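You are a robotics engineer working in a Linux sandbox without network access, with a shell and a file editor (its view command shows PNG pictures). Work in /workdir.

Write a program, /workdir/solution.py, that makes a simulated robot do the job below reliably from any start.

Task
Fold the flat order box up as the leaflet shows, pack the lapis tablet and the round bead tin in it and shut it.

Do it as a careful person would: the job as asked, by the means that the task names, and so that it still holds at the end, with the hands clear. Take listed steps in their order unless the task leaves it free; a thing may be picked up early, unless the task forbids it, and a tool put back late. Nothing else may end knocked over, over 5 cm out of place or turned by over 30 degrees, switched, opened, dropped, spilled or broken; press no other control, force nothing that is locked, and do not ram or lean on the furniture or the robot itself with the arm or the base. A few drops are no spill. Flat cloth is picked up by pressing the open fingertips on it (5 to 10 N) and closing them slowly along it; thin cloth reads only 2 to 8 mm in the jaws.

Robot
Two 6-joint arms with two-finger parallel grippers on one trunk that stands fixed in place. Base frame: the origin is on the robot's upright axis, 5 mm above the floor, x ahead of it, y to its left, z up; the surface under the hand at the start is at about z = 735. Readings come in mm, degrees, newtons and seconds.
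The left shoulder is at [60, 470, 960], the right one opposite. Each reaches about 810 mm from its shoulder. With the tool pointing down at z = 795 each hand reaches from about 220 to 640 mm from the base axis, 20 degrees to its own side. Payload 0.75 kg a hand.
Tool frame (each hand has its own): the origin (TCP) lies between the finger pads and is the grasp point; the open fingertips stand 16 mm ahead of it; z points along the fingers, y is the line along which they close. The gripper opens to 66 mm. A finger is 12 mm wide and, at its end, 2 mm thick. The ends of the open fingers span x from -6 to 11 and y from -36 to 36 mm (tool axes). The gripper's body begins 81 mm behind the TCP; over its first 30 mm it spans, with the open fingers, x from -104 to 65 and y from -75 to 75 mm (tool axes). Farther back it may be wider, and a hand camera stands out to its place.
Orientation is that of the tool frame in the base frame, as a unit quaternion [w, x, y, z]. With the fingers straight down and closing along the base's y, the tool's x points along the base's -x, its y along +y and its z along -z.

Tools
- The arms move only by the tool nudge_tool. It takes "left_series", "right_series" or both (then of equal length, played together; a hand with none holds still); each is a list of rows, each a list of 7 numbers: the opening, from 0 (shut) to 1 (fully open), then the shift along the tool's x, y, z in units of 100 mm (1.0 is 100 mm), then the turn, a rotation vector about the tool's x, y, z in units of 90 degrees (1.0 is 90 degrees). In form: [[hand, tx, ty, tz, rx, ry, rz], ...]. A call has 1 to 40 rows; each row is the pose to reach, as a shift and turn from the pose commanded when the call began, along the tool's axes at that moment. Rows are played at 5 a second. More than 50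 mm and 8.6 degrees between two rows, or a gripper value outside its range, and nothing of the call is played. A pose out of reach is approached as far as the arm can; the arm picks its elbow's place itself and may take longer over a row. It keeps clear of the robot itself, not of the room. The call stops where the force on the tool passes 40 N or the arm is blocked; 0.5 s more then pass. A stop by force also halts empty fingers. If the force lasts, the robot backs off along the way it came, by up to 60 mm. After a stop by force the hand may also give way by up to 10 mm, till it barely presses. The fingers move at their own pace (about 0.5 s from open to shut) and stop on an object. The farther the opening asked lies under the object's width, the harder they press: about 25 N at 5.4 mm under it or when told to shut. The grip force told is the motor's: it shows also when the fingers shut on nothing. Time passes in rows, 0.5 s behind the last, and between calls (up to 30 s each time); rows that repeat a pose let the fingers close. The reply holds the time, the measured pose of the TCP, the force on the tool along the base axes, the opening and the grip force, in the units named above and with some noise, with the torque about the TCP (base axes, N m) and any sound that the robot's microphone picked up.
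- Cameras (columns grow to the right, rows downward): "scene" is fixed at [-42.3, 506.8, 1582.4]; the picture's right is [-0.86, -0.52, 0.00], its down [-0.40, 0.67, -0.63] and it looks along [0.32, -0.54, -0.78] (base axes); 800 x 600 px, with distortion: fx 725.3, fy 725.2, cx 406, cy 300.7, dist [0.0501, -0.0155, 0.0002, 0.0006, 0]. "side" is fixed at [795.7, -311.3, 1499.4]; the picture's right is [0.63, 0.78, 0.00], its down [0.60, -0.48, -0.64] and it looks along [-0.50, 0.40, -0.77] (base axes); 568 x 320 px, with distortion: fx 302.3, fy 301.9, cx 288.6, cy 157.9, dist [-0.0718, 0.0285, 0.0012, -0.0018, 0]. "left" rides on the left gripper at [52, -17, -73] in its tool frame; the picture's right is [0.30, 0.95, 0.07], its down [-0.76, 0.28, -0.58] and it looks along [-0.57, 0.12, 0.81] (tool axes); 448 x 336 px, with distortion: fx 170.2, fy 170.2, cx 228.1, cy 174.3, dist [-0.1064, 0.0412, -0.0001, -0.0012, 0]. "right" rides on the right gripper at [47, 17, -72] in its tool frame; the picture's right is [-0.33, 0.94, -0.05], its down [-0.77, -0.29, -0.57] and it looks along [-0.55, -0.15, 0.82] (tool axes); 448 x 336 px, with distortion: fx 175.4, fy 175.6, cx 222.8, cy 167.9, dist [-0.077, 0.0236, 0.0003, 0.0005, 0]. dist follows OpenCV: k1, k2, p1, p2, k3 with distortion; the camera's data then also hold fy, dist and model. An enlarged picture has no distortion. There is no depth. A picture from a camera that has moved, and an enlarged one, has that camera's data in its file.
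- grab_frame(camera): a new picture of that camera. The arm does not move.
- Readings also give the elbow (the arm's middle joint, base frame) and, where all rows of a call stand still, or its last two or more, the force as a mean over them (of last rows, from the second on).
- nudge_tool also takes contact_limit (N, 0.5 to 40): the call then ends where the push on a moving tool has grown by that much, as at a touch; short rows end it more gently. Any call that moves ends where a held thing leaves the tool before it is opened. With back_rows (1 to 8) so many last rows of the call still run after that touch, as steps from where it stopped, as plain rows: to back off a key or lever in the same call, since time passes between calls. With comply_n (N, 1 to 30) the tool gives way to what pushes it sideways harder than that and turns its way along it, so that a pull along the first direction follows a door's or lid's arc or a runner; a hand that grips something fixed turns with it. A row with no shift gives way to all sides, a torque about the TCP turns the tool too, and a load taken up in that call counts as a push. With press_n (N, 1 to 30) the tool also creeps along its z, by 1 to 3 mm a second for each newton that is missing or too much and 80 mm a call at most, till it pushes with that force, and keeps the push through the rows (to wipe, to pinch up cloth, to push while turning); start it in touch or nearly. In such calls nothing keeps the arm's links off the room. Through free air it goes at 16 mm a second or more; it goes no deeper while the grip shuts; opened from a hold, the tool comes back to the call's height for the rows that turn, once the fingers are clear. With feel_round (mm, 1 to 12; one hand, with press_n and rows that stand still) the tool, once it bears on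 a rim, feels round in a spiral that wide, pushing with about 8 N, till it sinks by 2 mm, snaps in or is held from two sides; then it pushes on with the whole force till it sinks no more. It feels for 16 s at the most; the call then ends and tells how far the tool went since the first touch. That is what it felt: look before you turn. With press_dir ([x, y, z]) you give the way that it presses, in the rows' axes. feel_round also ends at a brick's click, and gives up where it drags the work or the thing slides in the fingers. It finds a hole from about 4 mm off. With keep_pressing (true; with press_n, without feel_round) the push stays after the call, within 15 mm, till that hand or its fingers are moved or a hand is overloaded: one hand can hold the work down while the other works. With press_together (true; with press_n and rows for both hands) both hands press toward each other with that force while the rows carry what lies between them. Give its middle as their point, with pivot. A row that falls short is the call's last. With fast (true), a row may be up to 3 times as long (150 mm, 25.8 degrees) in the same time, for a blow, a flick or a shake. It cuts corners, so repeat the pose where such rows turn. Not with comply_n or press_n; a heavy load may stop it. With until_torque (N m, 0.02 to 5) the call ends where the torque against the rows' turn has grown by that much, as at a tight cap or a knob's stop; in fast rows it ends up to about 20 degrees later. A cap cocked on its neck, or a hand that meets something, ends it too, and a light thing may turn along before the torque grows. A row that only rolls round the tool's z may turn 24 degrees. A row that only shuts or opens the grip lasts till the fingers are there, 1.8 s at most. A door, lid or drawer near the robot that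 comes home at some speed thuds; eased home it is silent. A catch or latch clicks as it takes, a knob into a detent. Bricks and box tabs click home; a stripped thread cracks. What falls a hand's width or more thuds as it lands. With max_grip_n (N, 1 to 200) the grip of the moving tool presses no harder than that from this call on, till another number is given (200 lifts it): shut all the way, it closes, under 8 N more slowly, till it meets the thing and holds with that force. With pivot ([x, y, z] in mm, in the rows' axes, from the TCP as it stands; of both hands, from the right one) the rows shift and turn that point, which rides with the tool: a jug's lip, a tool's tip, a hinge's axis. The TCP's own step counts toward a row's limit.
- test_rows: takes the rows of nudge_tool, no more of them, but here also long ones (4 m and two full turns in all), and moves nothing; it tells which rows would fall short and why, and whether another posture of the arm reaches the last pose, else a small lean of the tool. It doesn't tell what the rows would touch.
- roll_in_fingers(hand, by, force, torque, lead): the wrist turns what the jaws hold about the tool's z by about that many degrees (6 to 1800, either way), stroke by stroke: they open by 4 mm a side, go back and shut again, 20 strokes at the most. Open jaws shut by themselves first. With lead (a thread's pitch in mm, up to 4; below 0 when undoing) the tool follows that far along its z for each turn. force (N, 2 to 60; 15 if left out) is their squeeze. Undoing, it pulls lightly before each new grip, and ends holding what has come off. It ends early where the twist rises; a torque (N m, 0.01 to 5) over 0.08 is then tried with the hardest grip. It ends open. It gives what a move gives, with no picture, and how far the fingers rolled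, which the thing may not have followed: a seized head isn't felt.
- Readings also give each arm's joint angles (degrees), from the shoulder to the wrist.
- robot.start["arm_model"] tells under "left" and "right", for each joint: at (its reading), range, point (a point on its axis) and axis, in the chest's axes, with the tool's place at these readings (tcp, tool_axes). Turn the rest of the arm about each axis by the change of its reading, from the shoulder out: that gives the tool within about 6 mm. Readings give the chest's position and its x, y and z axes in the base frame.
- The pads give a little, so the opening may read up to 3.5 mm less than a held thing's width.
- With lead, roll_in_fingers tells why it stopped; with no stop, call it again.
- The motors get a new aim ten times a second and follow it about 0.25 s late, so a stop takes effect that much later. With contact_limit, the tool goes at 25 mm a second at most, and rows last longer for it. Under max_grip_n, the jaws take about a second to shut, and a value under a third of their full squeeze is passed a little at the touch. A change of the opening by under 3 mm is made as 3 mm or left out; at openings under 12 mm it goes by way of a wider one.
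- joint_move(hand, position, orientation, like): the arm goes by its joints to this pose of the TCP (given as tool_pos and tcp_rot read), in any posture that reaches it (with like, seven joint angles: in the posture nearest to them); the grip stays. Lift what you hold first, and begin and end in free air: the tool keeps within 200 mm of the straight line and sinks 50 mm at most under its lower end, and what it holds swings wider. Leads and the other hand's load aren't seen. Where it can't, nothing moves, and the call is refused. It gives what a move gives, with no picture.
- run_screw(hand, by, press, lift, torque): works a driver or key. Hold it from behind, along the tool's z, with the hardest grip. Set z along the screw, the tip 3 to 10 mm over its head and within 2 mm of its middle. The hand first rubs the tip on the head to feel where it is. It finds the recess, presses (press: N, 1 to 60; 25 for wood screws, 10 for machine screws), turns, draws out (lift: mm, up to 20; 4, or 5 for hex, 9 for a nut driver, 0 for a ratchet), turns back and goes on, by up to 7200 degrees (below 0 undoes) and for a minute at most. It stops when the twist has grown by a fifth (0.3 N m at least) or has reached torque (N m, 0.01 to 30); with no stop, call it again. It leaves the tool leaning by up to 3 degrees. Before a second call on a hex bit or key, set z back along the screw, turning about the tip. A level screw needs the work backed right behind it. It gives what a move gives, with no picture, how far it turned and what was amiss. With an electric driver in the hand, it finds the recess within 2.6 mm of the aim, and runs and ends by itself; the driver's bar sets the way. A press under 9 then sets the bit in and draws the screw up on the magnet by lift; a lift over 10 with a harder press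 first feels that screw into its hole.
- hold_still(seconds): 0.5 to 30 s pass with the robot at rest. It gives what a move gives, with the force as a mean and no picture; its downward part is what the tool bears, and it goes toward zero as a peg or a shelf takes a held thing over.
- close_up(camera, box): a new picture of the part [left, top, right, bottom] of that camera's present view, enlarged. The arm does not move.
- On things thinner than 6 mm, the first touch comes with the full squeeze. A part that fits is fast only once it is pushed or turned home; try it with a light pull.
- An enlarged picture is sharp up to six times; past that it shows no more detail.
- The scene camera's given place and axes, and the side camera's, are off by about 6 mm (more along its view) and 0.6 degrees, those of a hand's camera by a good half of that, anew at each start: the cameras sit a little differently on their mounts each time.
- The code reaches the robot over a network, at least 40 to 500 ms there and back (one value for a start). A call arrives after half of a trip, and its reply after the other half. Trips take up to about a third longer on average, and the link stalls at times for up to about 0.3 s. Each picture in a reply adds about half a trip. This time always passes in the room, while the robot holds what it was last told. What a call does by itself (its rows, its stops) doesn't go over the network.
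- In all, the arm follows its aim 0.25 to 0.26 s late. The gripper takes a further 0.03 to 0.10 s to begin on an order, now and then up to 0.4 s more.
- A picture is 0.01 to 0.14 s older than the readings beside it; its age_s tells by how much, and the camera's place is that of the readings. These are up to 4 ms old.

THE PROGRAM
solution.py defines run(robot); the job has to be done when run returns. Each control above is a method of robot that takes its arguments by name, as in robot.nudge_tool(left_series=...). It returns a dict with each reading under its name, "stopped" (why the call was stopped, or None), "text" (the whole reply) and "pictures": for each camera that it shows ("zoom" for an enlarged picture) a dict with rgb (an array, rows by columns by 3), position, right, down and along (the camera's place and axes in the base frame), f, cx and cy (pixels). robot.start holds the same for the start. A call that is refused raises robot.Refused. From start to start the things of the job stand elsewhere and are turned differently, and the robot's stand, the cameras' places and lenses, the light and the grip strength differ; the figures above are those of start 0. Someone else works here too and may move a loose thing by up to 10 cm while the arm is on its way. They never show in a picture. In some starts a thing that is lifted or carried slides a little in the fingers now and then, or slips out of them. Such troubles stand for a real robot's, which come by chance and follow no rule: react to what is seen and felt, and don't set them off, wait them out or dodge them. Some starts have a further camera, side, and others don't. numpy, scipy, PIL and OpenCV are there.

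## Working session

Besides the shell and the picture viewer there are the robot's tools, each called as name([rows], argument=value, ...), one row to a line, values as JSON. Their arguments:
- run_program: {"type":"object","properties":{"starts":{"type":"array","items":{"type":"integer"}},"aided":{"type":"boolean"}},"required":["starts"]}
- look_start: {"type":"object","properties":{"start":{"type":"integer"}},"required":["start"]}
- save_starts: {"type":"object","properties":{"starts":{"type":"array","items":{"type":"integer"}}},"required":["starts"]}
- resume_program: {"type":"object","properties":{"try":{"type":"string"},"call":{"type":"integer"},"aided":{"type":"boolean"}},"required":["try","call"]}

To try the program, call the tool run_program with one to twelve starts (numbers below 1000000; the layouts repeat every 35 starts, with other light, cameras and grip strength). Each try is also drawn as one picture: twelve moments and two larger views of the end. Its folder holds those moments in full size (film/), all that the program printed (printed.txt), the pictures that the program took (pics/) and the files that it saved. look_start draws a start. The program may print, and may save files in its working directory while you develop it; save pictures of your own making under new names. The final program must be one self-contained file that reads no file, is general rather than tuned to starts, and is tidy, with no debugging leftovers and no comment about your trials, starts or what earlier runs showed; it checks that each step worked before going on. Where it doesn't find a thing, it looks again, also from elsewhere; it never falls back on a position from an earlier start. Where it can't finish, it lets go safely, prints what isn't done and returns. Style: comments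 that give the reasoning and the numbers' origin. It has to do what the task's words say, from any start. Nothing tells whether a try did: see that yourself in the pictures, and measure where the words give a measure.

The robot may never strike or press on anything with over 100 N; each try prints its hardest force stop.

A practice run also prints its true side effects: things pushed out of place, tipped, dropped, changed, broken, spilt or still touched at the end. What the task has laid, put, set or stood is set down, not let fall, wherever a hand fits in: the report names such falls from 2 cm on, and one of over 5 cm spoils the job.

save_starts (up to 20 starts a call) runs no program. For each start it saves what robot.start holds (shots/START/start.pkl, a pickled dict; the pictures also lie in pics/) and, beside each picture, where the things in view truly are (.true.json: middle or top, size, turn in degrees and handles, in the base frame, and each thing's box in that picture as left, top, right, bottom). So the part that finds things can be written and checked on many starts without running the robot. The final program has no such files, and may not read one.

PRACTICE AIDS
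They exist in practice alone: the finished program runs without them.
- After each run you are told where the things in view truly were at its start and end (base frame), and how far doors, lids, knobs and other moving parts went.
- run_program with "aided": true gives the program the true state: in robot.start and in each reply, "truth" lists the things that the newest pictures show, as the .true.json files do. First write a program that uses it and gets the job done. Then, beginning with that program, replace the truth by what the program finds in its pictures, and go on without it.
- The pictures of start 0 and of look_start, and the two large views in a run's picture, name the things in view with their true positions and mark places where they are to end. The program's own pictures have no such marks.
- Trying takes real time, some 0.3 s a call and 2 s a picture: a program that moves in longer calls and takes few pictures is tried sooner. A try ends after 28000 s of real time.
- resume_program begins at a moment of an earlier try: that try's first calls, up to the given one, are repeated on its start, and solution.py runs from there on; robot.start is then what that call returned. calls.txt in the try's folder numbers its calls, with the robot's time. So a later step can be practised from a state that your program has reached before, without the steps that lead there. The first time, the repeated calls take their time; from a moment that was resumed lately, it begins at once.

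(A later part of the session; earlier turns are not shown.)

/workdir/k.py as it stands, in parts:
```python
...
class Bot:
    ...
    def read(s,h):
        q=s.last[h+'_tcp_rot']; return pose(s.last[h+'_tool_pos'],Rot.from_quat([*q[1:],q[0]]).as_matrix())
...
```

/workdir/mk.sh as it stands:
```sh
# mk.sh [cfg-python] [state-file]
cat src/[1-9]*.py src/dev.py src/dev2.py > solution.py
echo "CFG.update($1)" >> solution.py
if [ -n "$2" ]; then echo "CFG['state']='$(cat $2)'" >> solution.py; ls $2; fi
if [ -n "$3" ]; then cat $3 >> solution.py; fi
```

```bash
cd /workdir && cat src/60_work.py
```

```text
# ---------------------------------------------------------------- the leaflet's steps


class Work:
    """One step of the job. `home` is where the box best stands for it (x, y, turn), by the arms'
    reach; `result` the creases it changes, which may fall `short` by so many degrees; `footing`
    the points that need the table under them."""

    result, short, footing = {}, 8, []

    def __init__(self, bench):
        self.bench, self.left, self.right = bench, bench.left, bench.right
        self.arm = self.right

    def scenes(self, box):
        """What the hands need room for, with the box like this."""
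        raise NotImplementedError

    def do(self):
        """Carry the step out, from whatever shape the box was last seen in."""
        raise NotImplementedError

    def check(self, *arms):
        """Look, also with these arms' cameras, whether the step is done."""
        self.bench.look(*arms, shapes=any_of({self.name: range(0, 111, 10)}))
        angle, = self.bench.measure(any_of({self.name: np.arange(-3, 120, 1.5)}), *arms)
        return angle > self.result[self.name] - self.short


class Fold(Work):
    """Stand up a side, a wing or the flap: the left hand pins the card, a finger of the right one
    rubs the edge up off the table, gets under it and pushes it over. Card keeps about 0.55 of a
    fold beyond the first 10 degrees, and 0.65 if it is held there for some seconds."""

    def __init__(self, bench, name, home, along, spots, peak, dwell, rest, brace=0, effort=1):
        """The finger works `along` so far up the crease and the pin stands on one of the `spots`.
        Bent to `peak` for `dwell` seconds, the panel springs back to `rest`."""
        super().__init__(bench)
        self.name, self.home, self.result = name, home, {name: rest}
        self.along, self.peak, self.dwell, self.effort = along, peak, dwell, effort
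        self.panel = panel = PANELS[name]
        self.length = (panel.outline @ panel.out[:2]).max() - panel.hinge @ panel.out
        self.footing = [self.point(self.length + 8, 0)[:2], spots[0]]
        self.scene = {self.right: [self.strokes(lean, tilt) for tilt in (15, 8) for lean in (27, 18, 10, 0)],
                      self.left: pins(self.left, spots, brace)}

    def point(self, out, up):
        return self.panel.hinge + self.along * abs(np.cross(Z, self.panel.out)) + out * self.panel.out + up * Z

    def strokes(self, lean, tilt):
        out, length = self.panel.out, self.length
        # Tilted outward, the outer finger's pad is a ramp for the card's edge.
        axes = about(np.cross(Z, out), tilt) @ slanted(self.right, lean, 0, 90 * out[1])

        def step(x, z, push=0, down=0, grip=OPEN):
            return at(self.point(x, z + 4.85 * sin(lean)), axes, grip, np.sign(axes[:, 1] @ out), -push * out - down * Z)

        def arc(a, depth, push):
            """The fingertip `depth` below the edge of the panel at `a` degrees."""
            b = max(a, 70)
            return step(length * cos(a) + 1.5 * sin(a) - depth * cos(b), 1.5 + length * sin(a) - 1.5 * cos(a) - depth * sin(b),
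                        push * sin(b), -push * cos(b), OPEN - a / 3)

        return dict(hover=[step(length + 7, 8)],
                    land=[step(length + 7, 3), step(length + 7, -1, 0, 4), step(length - 2, -1, 3, 4), step(length, 0, 20, 4)],
                    rub=[step(np.sqrt(length ** 2 - up ** 2), up, 20) for up in (7.5, 15, 22.5)],
                    leave=[step(length + 3, 44), step(length + 10, 10)],
                    under=[step(length + 6, 1), step(length - 2, 1), step(length - 2, 1, 8), arc(20, 10, 8), arc(35, 13, 8)],
                    over=[arc(a, 12, 12) for a in np.linspace(50, self.peak, 7)],
                    back=[arc(a, 10, 0) for a in np.linspace(self.peak, self.peak / 2, 4)] + [step(length / 2, 65, 0, 0, 50)])

    def scenes(self, box):
        return [self.scene]

    def rub(self, way):
        """The fingertip slips off the edge unless it pushes hard enough, about 15 N, for the card to
        start buckling. Too hard a push shoves the box, so it is raised only while the tip ends up free."""
        effort, self.effort = self.effort, .85 * self.effort        # gentler next time, if this stops a hand
        for share in effort * np.array([1, 1.2, 1.4]):
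            self.bench.go(self.arm, [step._replace(push=share * step.push) for step in way["land"] + way["rub"]], 15)
            held = -self.arm.force @ unit(self.arm.push) > 6
            self.bench.go(self.arm, way["leave"])
            if held:
                break
        self.effort = 1.1 * effort

    def do(self):
        bench, arm, name = self.bench, self.arm, self.name
        way, pin = bench.ways(self.scene)
        bench.pin(self.left, pin)
        if self.panel.parent == "lid":
            bench.expect({"floor": bench.box.angles["back wall"], "lid": 0})
        bench.approach(arm, *way["hover"])
        if bench.box.angles[name] < 20:
            self.rub(way)
        bench.expect(self.result)
        bench.go(arm, way["under"], 30)
        bench.go(arm, way["over"], rest=5 * self.dwell)
        bench.go(arm, way["back"], 80)


class Ear(Work):
    """Turn an ear in. One finger sweeps it inside, the other follows from outside, and the jaws
    squeeze it back against its side, from where it springs to about a right angle."""

    home, short = (415, 10, 0), 12

    def __init__(self, bench, k, end, squeeze, dwell, rest):
        super().__init__(bench)
        self.name, self.k, self.squeeze, self.dwell = f"{SIDES[k]} {end} ear", k, squeeze, dwell
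        self.result = {self.name: rest}
        self.arm, self.holder = (self.left, self.right) if end == "front" else (self.right, self.left)
        self.pins = pins(self.holder, [(0, -self.arm.side * y) for y in (38, 15)])

    def strokes(self, side, lean, tilt):
        k, e = self.k, self.arm.side

        def step(a, z, grip, finger):
            hinge = SIDE_X + 24 * cos(side)
            return at([k * (hinge - 38 * sin(a)), e * (EAR_Y + 3 + 38 * cos(a)), z], slanted(self.arm, lean, k * tilt),
                      grip, finger * k * e)

        return dict(hover=[step(-25, 16, 45, 1)],
                    sweep=[step(a, 16, 45, 1) for a in range(0, 81, 20)],
                    change=[step(50, 16, 45, 1), step(20, 16, 45, 1), step(20, 60, 45, 1), step(10, 60, 20, -1), step(10, 30, 20, -1)],
                    follow=[step(a, 30, 38 * sin(a) + np.interp(a, (90, 130), (14, 2)), -1) for a in range(30, 136, 15)],
                    squeeze=[step(180, 30, self.squeeze, 1)] * (1 + 5 * self.dwell),
                    back=[step(180, 30, 32, 1), step(180, 65, 32, 1)])

    def scenes(self, box):
        side = box.angles[SIDES[self.k] + " side"]
        return [{self.arm: [self.strokes(side, lean, tilt) for tilt in (4, 0) for lean in (20, 12, 28)], self.holder: self.pins}]

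    def do(self):
        bench, arm = self.bench, self.arm
        way, pin = bench.ways(*self.scenes(bench.box))
        bench.pin(self.holder, pin)
        hover, *strokes = way.values()
        bench.approach(arm, *hover)
        bench.expect(self.result)
        for stroke in strokes:
            bench.go(arm, stroke)


class Front(Work):
    """Raise the front wall, roll the inner wall over the ears and press its tabs into their slots."""

    name, home, footing = "front wall", Ear.home, [(45, 165), (-55, 62)]
    result = {"front wall": 90, "wall top": 80, "inner wall": 100, **{f"{side} {part}": 90 for side in SIDES.values() for part in ("side", "front ear")}}
    sprung = {"front wall": 52, "wall top": 52, "inner wall": 50}       # rolled, but not held by the tabs

    def strokes(self):
        """The lower finger stands the wall up. The upper one then follows the inner wall's edge round
        its two creases, while the lower one backs the outer wall, whose face is at y = 79. It keeps
        `off` that face until it is below the wall's top, where the bent crease opens into a ledge."""
        def step(y, z, lean, grip, finger, push=(0, 0)):
            return at([45, y, z], aim([0, -sin(lean), -cos(lean)], Y), grip, finger, [0, -push[0], -push[1]])

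        def arc(a, r, grip=60, finger=1):
            return step(FRONT_Y + r * cos(a), 2 + r * sin(a), 45, grip, finger)

        def astride(y, z, lean, push=(0, 0), off=0):
            return step(y, z, lean, (79 + off - y) / cos(lean), -1, push)

        return dict(
            hover=[arc(1, 114)], under=[arc(0, 86)],
            lift=[arc(20, 65), arc(50, 44), arc(75, 38), arc(90, 38)],
            change=[arc(60, 40), arc(30, 60), arc(30, 125), arc(25, 100, 0, -1)],
            stand=[arc(a, 84, 0, -1) for a in (40, 60, 75)] + [astride(78, 88, 45, (3, 0))],
            roll=[astride(64, 86, 41, (4, 2), 8), astride(49, 78, 35, (3, 3), 9), astride(39, 66, 28, (0, 4), 8), astride(34, 52, 22, (0, 4))],
            down=[astride(34, 38, 12, (0, 4)), astride(34, 24, 0, (0, 5)), astride(35, 7, 0, (0, 4))],
            nip=[astride(63, 6, 0)], free=[step(96, 9, 0, OPEN, 1)],
            rise=[step(100, 36, 15, OPEN, 1), step(98, 38, 32, OPEN, 1)], beyond=[step(122, 26, 48, OPEN, 1)],
            again=[step(80, 38, 32, OPEN, 1), astride(38, 64, 30)],
            wipe=[astride(37, 41, 14, (0, 2)), astride(43, 27, 3, (0, 3)), astride(52, 16, 0, (0, 3))],
            pinch=[astride(63, 16, 0), step(73, 16, 0, 7, 0)],
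            back=[step(96, 16, 0, OPEN, 1)])

    def scenes(self, box):
        way = self.strokes()
        presses = [dict(hover=[at([-90, 40, 75], axes, 0)], press=[at([-62, 70.5, 61], axes, 0), at([-62, 70.5, 52], axes, 0)])
                   for lean in (10, 15, 20) for tilt in (-12, -18) for axes in [slanted(self.right, lean, tilt)]]
        return [{self.left: [way]}, {self.right: [dict(hover=[side_pinch(self.right, box, 1, -25, 35)])]},
                {self.right: presses, self.left: [dict(pinch=way["pinch"] + way["back"])]}]

    def do(self):
        bench, left, right = self.bench, self.left, self.right
        (way,), (hold,), (ridge, _) = map(bench.ways, self.scenes(bench.box))

        def follow(*strokes):
            for stroke, speed in strokes:
                bench.go(left, way[stroke], speed, 2 * (stroke in ("nip", "free", "pinch", "back")))

        angles = bench.box.angles
        rolled = angles["front wall"] >= 20 and angles["wall top"] + angles["inner wall"] > 45
        if angles["front wall"] < 20:
            slip_under(bench, left, way, *hold["hover"], 20)
            follow(("lift", 60), ("change", 100))
        else:
            hold_down(bench, right, *hold["hover"])
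            bench.approach(left, way["beyond" if rolled else "change"][-1])
        bench.expect({"front wall": 50})
        if not rolled:
            follow(("stand", 60), ("roll", 60), ("down", 60), ("nip", 20), ("free", 60), ("rise", 80))
        bench.expect(self.sprung)
        # The tabs clear the floor only while the wall's top slopes up, which it does the more the
        # oftener the inner crease has been bent. If they jam, the jaws stay 15 mm or more apart.
        for left_over in reversed(range(4)):
            follow(("again", 80), ("wipe", 50), ("pinch", 15))
            if left.width < 13 or not left_over:
                break
            follow(("back", 60), ("rise", 80))
        bench.grip(right, 30)
        bench.expect(self.result)
        bench.approach(right, *ridge["hover"])
        bench.go(right, ridge["press"], 50)
        for force in (25, 40, 50, 50, 55):      # 15 to 33 N on the ridge, no more than it takes to click
            bench.go(right, [ridge["press"][-1]._replace(push=-force * Z)], 40, 5)
            if bench.arms.clicks:
                break
        if bench.arms.clicks:       # free of the pinch, the tabs go fully home
            bench.grip(left, 40)
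            bench.go(right, [ridge["press"][-1]._replace(push=-max(force, 48) * Z)], 40, 10)
        bench.go(right, ridge["press"][::-1] + ridge["hover"])
        bench.park(right)
        follow(("back", 60))
        bench.park(left)

    def check(self, *arms):
        bench = self.bench
        if bench.box.angles["inner wall"] > 75 and not bench.arms.clicks:
            bench.expect(self.sprung)
        bench.look(*arms, shapes=any_of({"front wall": range(0, 101, 10), "wall top": (0, 52, 80), "inner wall": (0, 50, 100)}))
        latched = bench.arms.clicks and bench.box.angles["front wall"] > 75
        bench.expect(self.result if latched else {})
        return latched


def hold_down(bench, arm, pinch):
    """Hold the box by a side."""
    bench.approach(arm, pinch)
    bench.grip(arm, 0)
    bench.go(arm, [Step(pinch.pose, 0, -30 * Z)])


def slip_under(bench, arm, way, pinch, height):
    """Put a fingertip under a flat panel while the other hand raises the box by a side. That hand
    then goes on holding the box down."""
    other = bench.arms.other(arm)
    bench.approach(other, pinch)
    bench.grip(other, 0)
    bench.approach(arm, *way["hover"])
    held = Step(inv(bench.box.frame) @ other.goal, 0)
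    bench.go(other, [above(held, height)])
    bench.go(arm, way["under"], 40)
    bench.go(other, [held, held._replace(push=-30 * Z)])


def behind(x, a, r, lean=45, grip=OPEN):
    """A step for the right hand's lower finger, on an arc about the back wall's crease."""
    return at([x, BACK_Y - r * cos(a), 2 + r * sin(a)], aim([0, sin(lean), -cos(lean)], Y), grip, -1)


def rising(x, length):
    """Raise the lid from under its edge, `length` from the crease. It sags, so the finger goes deeper."""
    return [behind(x, a, length - depth, lean) for a, depth, lean in
            ((15, 14, 55), (30, 14, 60), (45, 20, 60), (60, 28, 58), (75, 32, 54), (90, 34, 50))]


class Back(Work):
    """Crease the back wall by raising it, then lay it down again: the wings and the flap can only
    be folded with the lid on the table."""

    name, home, footing = "back wall", (405, 112, 0), [(0, -300)]
    result, creased = {"back wall": 9, "lid": 0}, 0

    def scenes(self, box):
        def arc(*place):
            return behind(0, *place)

        way = dict(hover=[arc(.5, 243)], under=[arc(0, 218)], lift=rising(0, 230),
                   change=[arc(70, 200), arc(50, 208), arc(32, 220), arc(30, 290, 40), arc(45, 280, 30, 0),
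                           arc(60, 262, 25, 0), arc(70, 245, 20, 0), arc(70, 200, 15, 0)],
                   lay=[arc(a, 170, 15, 0) for a in (60, 45, 30, 15, 1)], back=[arc(25, 170, 15, 0)])
        # Leaning less, the left hand would be in the lid's way.
        return [{self.right: [way]}, {self.left: [dict(hover=[side_pinch(self.left, box, k, -15, 37)]) for k in SIDES]}]

    def do(self):
        bench, arm = self.bench, self.right
        (way,), (hold,) = map(bench.ways, self.scenes(bench.box))
        if bench.box.angles[self.name] < 20:
            slip_under(bench, arm, way, *hold["hover"], 38)
            bench.expect({self.name: 32})
            bench.go(arm, way["lift"], 100)
            bench.go(arm, way["change"], 150)
        else:
            hold_down(bench, self.left, *hold["hover"])
            bench.approach(arm, way["change"][-1])
        # If it looks as though the lid's crease has bent instead, a second stroke makes sure.
        wall, lid = bench.measure(any_of({self.name: range(2, 70, 6), "lid": (0, 35)}), arm)
        self.creased += 1 if wall > 19 else .5 * (lid > 0)
        bench.go(arm, way["lay"], 80, 2)
        bench.go(arm, way["back"], 100)
        bench.grip(self.left, 30)
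        bench.expect(self.result)

    def check(self, *arms):
        self.bench.look(*arms, shapes=any_of({self.name: range(2, 70, 7)}))
        return self.creased >= 1 and self.bench.box.angles[self.name] < 20


def on_lid(a, x, depth, along):
    """A point told from the lid's crease, with the lid `a` degrees past upright."""
    return [x, BACK_Y + along * sin(a) + depth * cos(a), WALL + CARD / 2 + along * cos(a) - depth * sin(a)]


class Shut(Work):
    """Close the lid. Nothing latches it: it stays down by the wings, which spring out against the
    sides. So both hands squeeze them in well before they reach the sides' edges, at 38 degrees.
    They bear on the wings' edges; on their slanted faces they would only push the lid away."""

    name, home, footing = "lid", (372, 82, 16), [(0, 68)]
    turned = (45, 60, 76, 92)       # the wings' angles on the way in; the push adds 8 degrees

    def right_strokes(self, steepest):
        def astride(a, wing, out=0, along=97, push=0):
            """One fingertip on the lid, the other finger across the near wing's edge. As the wing
            turns, the hand rolls about that finger's border, so that the edge need not slide."""
            x, depth = WING_X + 40 * cos(wing) + 3 + out, 45 * sin(wing)
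            border = 22 + a / 5     # its slope against the lid
            roll = about([0, sin(a - border), cos(a - border)], -np.degrees(np.arcsin((depth + 2) / OPEN / cos(border))))
            axes = roll @ slanted(self.right, max(45 - a, np.interp(wing, (0, 90), (27, steepest))))
            return at(on_lid(a, -x, depth, along), axes, OPEN, 1, push * (cos(a) * Y - sin(a) * Z))

        def level(a, push=0):
            return astride(a, -2, -50, 112, push)

        # A finger that slides up the lid while it presses shoves the box, so it eases off for that.
        return dict(hover=[behind(-55, 2, 205)], under=[behind(-55, 2, 178)], lift=rising(-55, 191),
                    lean=[astride(3, 0, 12, 112), astride(20, 8, -12), astride(42, 8, -12, 101)],
                    ready=[astride(18, 8, -5), astride(18, 28, 5)], squeeze=[astride(18, wing) for wing in self.turned],
                    enter=[astride(a, 92, push=6) for a in (36, 52)],
                    free=[astride(54, 92, 18, push=6), astride(53, 12, -16, 77)],
                    ease=[level(54)], poise=[level(63, 4)], tuck=[level(72, 6), level(80, 6)],
                    press=[level(91, 6)], back=[level(80), level(65)])

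    def left_strokes(self):
        def on_wing(a, wing, out=0):
            """The flank of the shut fingers across the far wing's edge, overhanging it by 10 degrees."""
            axes = about([0, sin(18), cos(18)], 10) @ about([0, 1, -1], 23) @ slanted(self.left, 45)
            return at(on_lid(a, WING_X + 40 * cos(wing) + 5 + out, 40 * sin(wing) - 10 + a / 10, 80), axes, 0)

        def before(x, y, z, lean=35, push=0):
            return at([x, y, z], slanted(self.left, lean, 6), 0, 0, -push * Z)

        around = [before(40, 100, 70, 40), before(118, 90, 80, 45)]
        return dict(hover=[before(0, 73, 63)], press=[before(0, 73, 54), before(0, 73, 54, push=25)],
                    change=[before(0, 73, 54), before(10, 95, 68), *around, on_wing(42, 45, 15)],
                    ready=[on_wing(18, 45, 12)] * 2, squeeze=[on_wing(18, wing) for wing in self.turned],
                    enter=[on_wing(a, 92) for a in (36, 52)], free=[on_wing(54, 92, out) for out in (25, 45)],
                    away=around[::-1], horn=[before(40, 74, 64), before(40, 63, 57)], back=[before(40, 80, 64), around[0]])

    def scenes(self, box):
        return [{self.right: [self.right_strokes(steepest) for steepest in (10, 18)]}, {self.left: [self.left_strokes()]}]

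    def squeeze(self, push, guide, force):
        """Bring the lid down to where the sides hold the wings; says whether both went in."""
        bench, left, right = self.bench, self.left, self.right
        for stroke, shares in (("ready", (0, 0)), ("squeeze", (0, .4, .75, 1)), ("enter", (1, 1)), ("free", (0, 0))):
            bench.together({arm: [step._replace(push=step.push - arm.side * share * force * X) for step, share in zip(way[stroke], shares)]
                            for arm, way in ((left, guide), (right, push))}, 35)
        bench.expect({"back wall": 88, "lid": 57, "near wing": 88, "far wing": 88})
        bench.look(left, right, shapes=any_of({"lid": (45, 51, 57), "near wing": (40, 88), "far wing": (40, 88)}))
        return bench.measure(any_of({"near wing": (40, 88), "far wing": (40, 88)}), left, right) == [88, 88]

    def bear_down(self, stroke):
        """The wings' friction holds the soft arm back: push on until the fingertip has arrived."""
        right, last = self.right, stroke[-1]
        self.bench.go(right, stroke, 35)
        for _ in range(4):
            short = unit(right.push) @ (right.goal - right.tip)[:3, 3]
            if short < 3.5:
                break
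            last = last._replace(push=last.push + min(short / 2, 4) * unit(last.push))
            self.bench.go(right, [last])

    def do(self):
        bench, left, right = self.bench, self.left, self.right
        (push,), (guide,) = map(bench.ways, self.scenes(bench.box))
        if bench.box.angles["flap"] < 70:
            raise Trouble("the flap has gone outside the front wall")
        if bench.box.angles["lid"] < 45:
            bench.pin(left, guide)
            bench.approach(right, *push["hover"])
            bench.expect({"back wall": 55, "lid": 30})
            for stroke, speed in (("under", 40), ("lift", 90), ("lean", 85)):
                bench.go(right, push[stroke], speed)
            bench.go(left, guide["change"], 100)
            if not any(self.squeeze(push, guide, force) for force in (8, 13)):
                raise Trouble("the wings do not go in")
            bench.go(right, push["ease"])
            bench.go(left, guide["away"], 90)
        else:
            bench.approach(right, *push["ease"])
            bench.approach(left, guide["away"][-1])
        if bench.box.angles["lid"] < 62:
            self.bear_down(push["poise"])
            bench.expect({"lid": 66})
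            bench.look(left, right)
        bench.go(left, guide["horn"])
        self.bear_down(push["tuck"])
        bench.go(left, guide["back"])
        self.bear_down(push["press"])
        bench.go(right, push["press"], rest=25)
        bench.go(right, push["back"])
        bench.expect({"back wall": 90, "lid": 90, "flap": 88})
        bench.park(right)

    def check(self, *arms):
        sprung = any_of({"back wall": range(10, 85, 9), "lid": range(0, 40, 9), "near wing": [50], "far wing": [52], "flap": [88]})
        caught = {"back wall": [89], "near wing": [88], "far wing": [88]}
        self.bench.overlook()
        self.bench.look(self.left, self.right, shapes=sprung + any_of({**caught, "lid": range(48, 91, 3), "flap": [88]})
                        + any_of({**caught, "lid": (84, 90), "flap": range(-70, 70, 25)}))
        back, lid, flap = (self.bench.box.angles[name] for name in ("back wall", "lid", "flap"))
        return back > 83 and back + lid > 174 and flap > 70


class Pack(Work):
    """Lay both items on the floor of the box, at the place where it will be shut."""

    name, home, footing = "packing", Shut.home, Shut.footing
    # Side by side, 13 mm apart, and 12 mm or more from where the wings and the flap come down.
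    seats = {"tablet": pose([-28, -5, CARD], rz(90)), "tin": pose([36, -5, CARD])}

    def scenes(self, box):
        """Those of shutting, where the hands must also reach a box that has been turned a little."""
        return [{arm: [dict(way, turned=[placed(pose(axes=rz(-6)), step) for step in way["ready"]]) for way in ways]}
                for scene in Shut(self.bench).scenes(box) for arm, ways in scene.items()]

    def inside(self, name):
        """How far an item lies inside the walls, with its nearest edge."""
        item = self.bench.items[name] or self.bench.seek(name)
        T, radius = inv(self.bench.box.frame) @ item.frame, item.size[3]
        # The double front wall and the back ears leave 160 by 140 mm of the floor.
        return min([80, 70] - abs(T[:2, 3] + [0, 2]) - abs(T[:2, :2]) @ (item.size[:2] / 2 - radius) - radius)

    def packed(self, name):
        return self.inside(name) > 7        # the wings and the flap take 5 mm

    def do(self):
        for name, seat in self.seats.items():
            if not self.packed(name):
                self.bench.look()
                self.bench.carry(name, [seat @ pose(axes=rz(turn)) for turn in (0, 180)], True)

    def check(self, *arms):
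        self.bench.look(self.left)
        for name, seat in self.seats.items():
            if self.inside(name) > -30:
                self.bench.spot_near(name, apply(self.bench.box.frame, seat[:3, 3]))
        return all(map(self.packed, self.seats))
```

```bash
cd /workdir && cat src/70_job.py; cat src/00_header.py
```

```text
# ---------------------------------------------------------------- the job

ROOMY, ENOUGH = 11, 6       # mm to spare: asked of a new place, and of one where the box already is


def leaflet(bench):
    """The steps in the leaflet's order. Each crease is overbent so that it springs back to where
    it is needed: sides and flap to about square, the wings only half way. The back ears have to be
    past square, or the back wall jams under them; the front ones short of it, for the inner wall."""
    return [Fold(bench, "far side", None, -20, [(-15, -10)], 138, 9, 84),
            Fold(bench, "near side", Ear.home, -20, [(15, -10), (5, -10)], 138, 9, 84, -9),
            Ear(bench, -1, "back", 8, 1, 94), Ear(bench, 1, "back", 8, 1, 94),
            Ear(bench, -1, "front", 14, 0, 84), Ear(bench, 1, "front", 14, 0, 84),
            Front(bench), Back(bench),
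            Fold(bench, "far wing", Back.home, -205, [(-30, -190), (-30, -175)], 100, 0, 52),
            Fold(bench, "near wing", Back.home, -192, [(30, -190), (30, -175)], 100, 0, 52, -9, 1.3),
            Fold(bench, "flap", Back.home, 0, [(0, -150)], 143, 5, 86),
            Pack(bench), Shut(bench)]


class Job:
    """Takes the box through the leaflet's steps, each at a place where the hands have room for it."""

    def __init__(self, bench):
        self.bench, self.todo, self.places = bench, leaflet(bench), {}

    def room_for(self, work, box, least):
        """Room to spare for a step with the box there, and the choices of ways; None if it is
        no more than `least`."""
        room = self.bench.room
        feet = apply(box.frame, [[x, y, 0] for x, y in [*product((-42, 42), (-42, 42)), *work.footing]])
        margin, choices = min(room.footing(feet).min(), room.from_leaflet(box.edges()).min()), []
        for scene in work.scenes(box) if margin > least else []:
            choices.append(self.bench.choose(box, scene, least))
            if not choices[-1]:
                return None
        return (min([margin] + [choice.margin for choice in choices]), choices) if choices else None

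    def place_for(self, work, box, wanted=ROOMY):
        """The place nearest to its home where a step has room, and to which the box can be brought."""
        turn = heading(box.frame[:, 0])
        home = np.array(work.home or [*box.frame[:2, 3], turn])
        shifts = np.array(list(product(range(-135, 136, 15), range(-400, 401, 20), range(-30, 31, 10) if work.home else [0])))
        clear = min(5, self.bench.room.from_leaflet(box.edges()).min() - 5)
        least, best = -6, None
        for x, y, turn in home + shifts[np.argsort(norm(shifts * [1, 1, 2.5], axis=1))[:700]]:
            there = box.put(pose([x, y, box.frame[2, 3]], rz(turn)))
            found = self.room_for(work, there, least)
            if found and self.bench.room.from_leaflet(box.swept(there.frame)).min() > clear:
                least, best = found[0] + 1, there
                if least > wanted:
                    break
        if not best:
            raise Trouble(f"there is no room on the table for the {work.name}")
        return best

    def plan(self):
        """Give each step its place. Tells how far each cell of the table is from all that is used."""
        box, used = self.bench.box, False
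        for work in self.todo:
            before = box
            if not self.room_for(work, box, ROOMY if work.home else ENOUGH):
                box = self.place_for(work, box)
            self.places[work] = box.frame
            used = used | TABLE.hull(before.swept(box.frame))
            for body in (body for choice in self.room_for(work, box, -6)[1] for body in choice.bodies):
                low = body[body[:, 2] - body[:, 3] < box.frame[2, 3] + 22, :3]
                used |= TABLE.hull(np.vstack([low, box.frame[:3, 3]]))
            box = box.folded(work.result)
        return TABLE.distance(used)

    def clear_away(self, name, spare):
        """If an item lies where the box will be worked on, or out of the packing hand's reach, put it aside."""
        bench, room = self.bench, self.bench.room
        item = bench.items[name] or bench.seek(name)
        radius = norm(item.size[:2] / 2 - item.size[3]) + item.size[3]
        if lookup(spare, TABLE.index(item.frame[:3, 3])) > radius + 25 and bench.grasp(item, alike(item))[0] > ENOUGH:
            return
        # It has to be safely on the table and clear of other things; the work's way comes second.
        around = np.min([room.to_edge + 35, room.to_leaflet - 20, bench.from_items(TABLE.xy, name)], 0)
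        safe = (around > radius + 5) & (norm(TABLE.xy - bench.left.shoulder[:2], axis=-1) < 650)
        merit = np.minimum(np.minimum(spare, around), radius + 35) - norm(TABLE.xy - [400, 320], axis=-1) / 25
        for xy in TABLE.xy[safe][np.argsort(-merit[safe])][::3]:
            places = [pose([*xy, room.table], rz(turn)) for turn in (0, 30, -30, 60, -60, 90, -90)]
            if bench.grasp(item._replace(frame=places[2]), places)[0] > ROOMY:
                return bench.carry(name, places)
        raise Trouble(f"there is no room to put the {name} aside")

    def bring(self, work, wanted):
        """Move the box, if the step has too little room where it is."""
        bench = self.bench
        first = bench.box.frame
        for _ in range(6):
            if self.room_for(work, bench.box, wanted) or norm(between(bench.box.frame, self.places[work])) < 6:
                break
            (bench.shift if work.home else bench.slide)(self.places[work])
        if not work.home and norm(between(first, bench.box.frame)) > 60:
            bench.calibration.lies.append(bench.box.frame)
            if bench.calibrate():
                bench.adopt_calibration()

    def let_go(self):
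        """Open any pinch and stand back: first the hand with more room above it, a pinning one last."""
        def turn(arm):
            return arm.push.any(), -bench.arms.margin(arm, [Step(raised(arm.goal, up), arm.grip) for up in (20, 40, 60)])

        bench = self.bench
        for arm in bench.arms.both:
            if 0 < arm.width < 20 and arm.grip < arm.width - 1:
                bench.grip(arm, 30)
        bench.park(*sorted(bench.arms.both, key=turn))
        bench.expect({"floor": 0})

    def finish(self, work):
        """Do a step until it is seen to be done. Before each new try, stand back and look again;
        if the hands keep being hindered, find them more room."""
        hindered = 0
        for again in range(7):
            try:
                if again:
                    self.let_go()
                    if work.check(*self.bench.arms.both):
                        return
                if hindered == 2:
                    self.places[work] = self.place_for(work, self.bench.box, AMPLE).frame
                self.bring(work, ENOUGH if hindered < 2 else AMPLE)
                work.do()
                if work.check(work.arm):
                    return self.let_go()
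                print(f"{work.name}: not in place yet")
            except Trouble as trouble:
                print(f"{work.name}: {trouble}")
                hindered += 1
        raise Trouble(f"the {work.name} does not come right")

    def do(self):
        self.bench.survey()
        spare = self.plan()
        for name in reversed(ITEMS):
            self.clear_away(name, spare)
        self.bench.park(self.bench.left)
        while self.todo:
            self.finish(self.todo[0])
            self.todo.pop(0)


def run(robot):
    job = Job(Bench(robot))
    try:
        job.do()
    except Exception as trouble:        # whatever it is, the hands must not be left bearing on anything
        print(f"Stopped: {trouble}. Not done: {', '.join(work.name for work in job.todo)}.")
        with suppress(Trouble):
            job.let_go()
    else:
        print("The box is folded, packed and shut.")
"""Fold a flat mailer box, pack the lapis tablet and the bead tin in it, and shut it.

The arms read their own pose some mm and degrees wrong, more than 3 mm card allows. So the flat blank
first serves as a target by which the arms, the cameras and the table's height are measured. From
then on a model of the box, its place and the angle of each crease, is fitted to the pictures before
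and after every move on it, and a step that did not work is done again.

One hand always holds the card while the other folds it. Both reach only a small part of the table
together, so the box is brought there, after any item in the way has been put aside.

Units are mm, degrees and newtons. The box's measures come from pictures of it; the strokes follow
from them and from the fingers' shape, and the forces from what the card needs to bend or to stay put.
"""
```

```bash
cd /workdir && bash mk.sh "fix=0" && python3 -c "import ast;ast.parse(open('solution.py').read())" && cat f.sh
```

```text
for d in runs/$1_*; do echo "== $d"; grep -E "FAILED|^[a-z]|#|err|!|no t|False|Lid:" $d/out.txt | grep -v -E "heard: click|left the tool" | cut -c1-150; done
```

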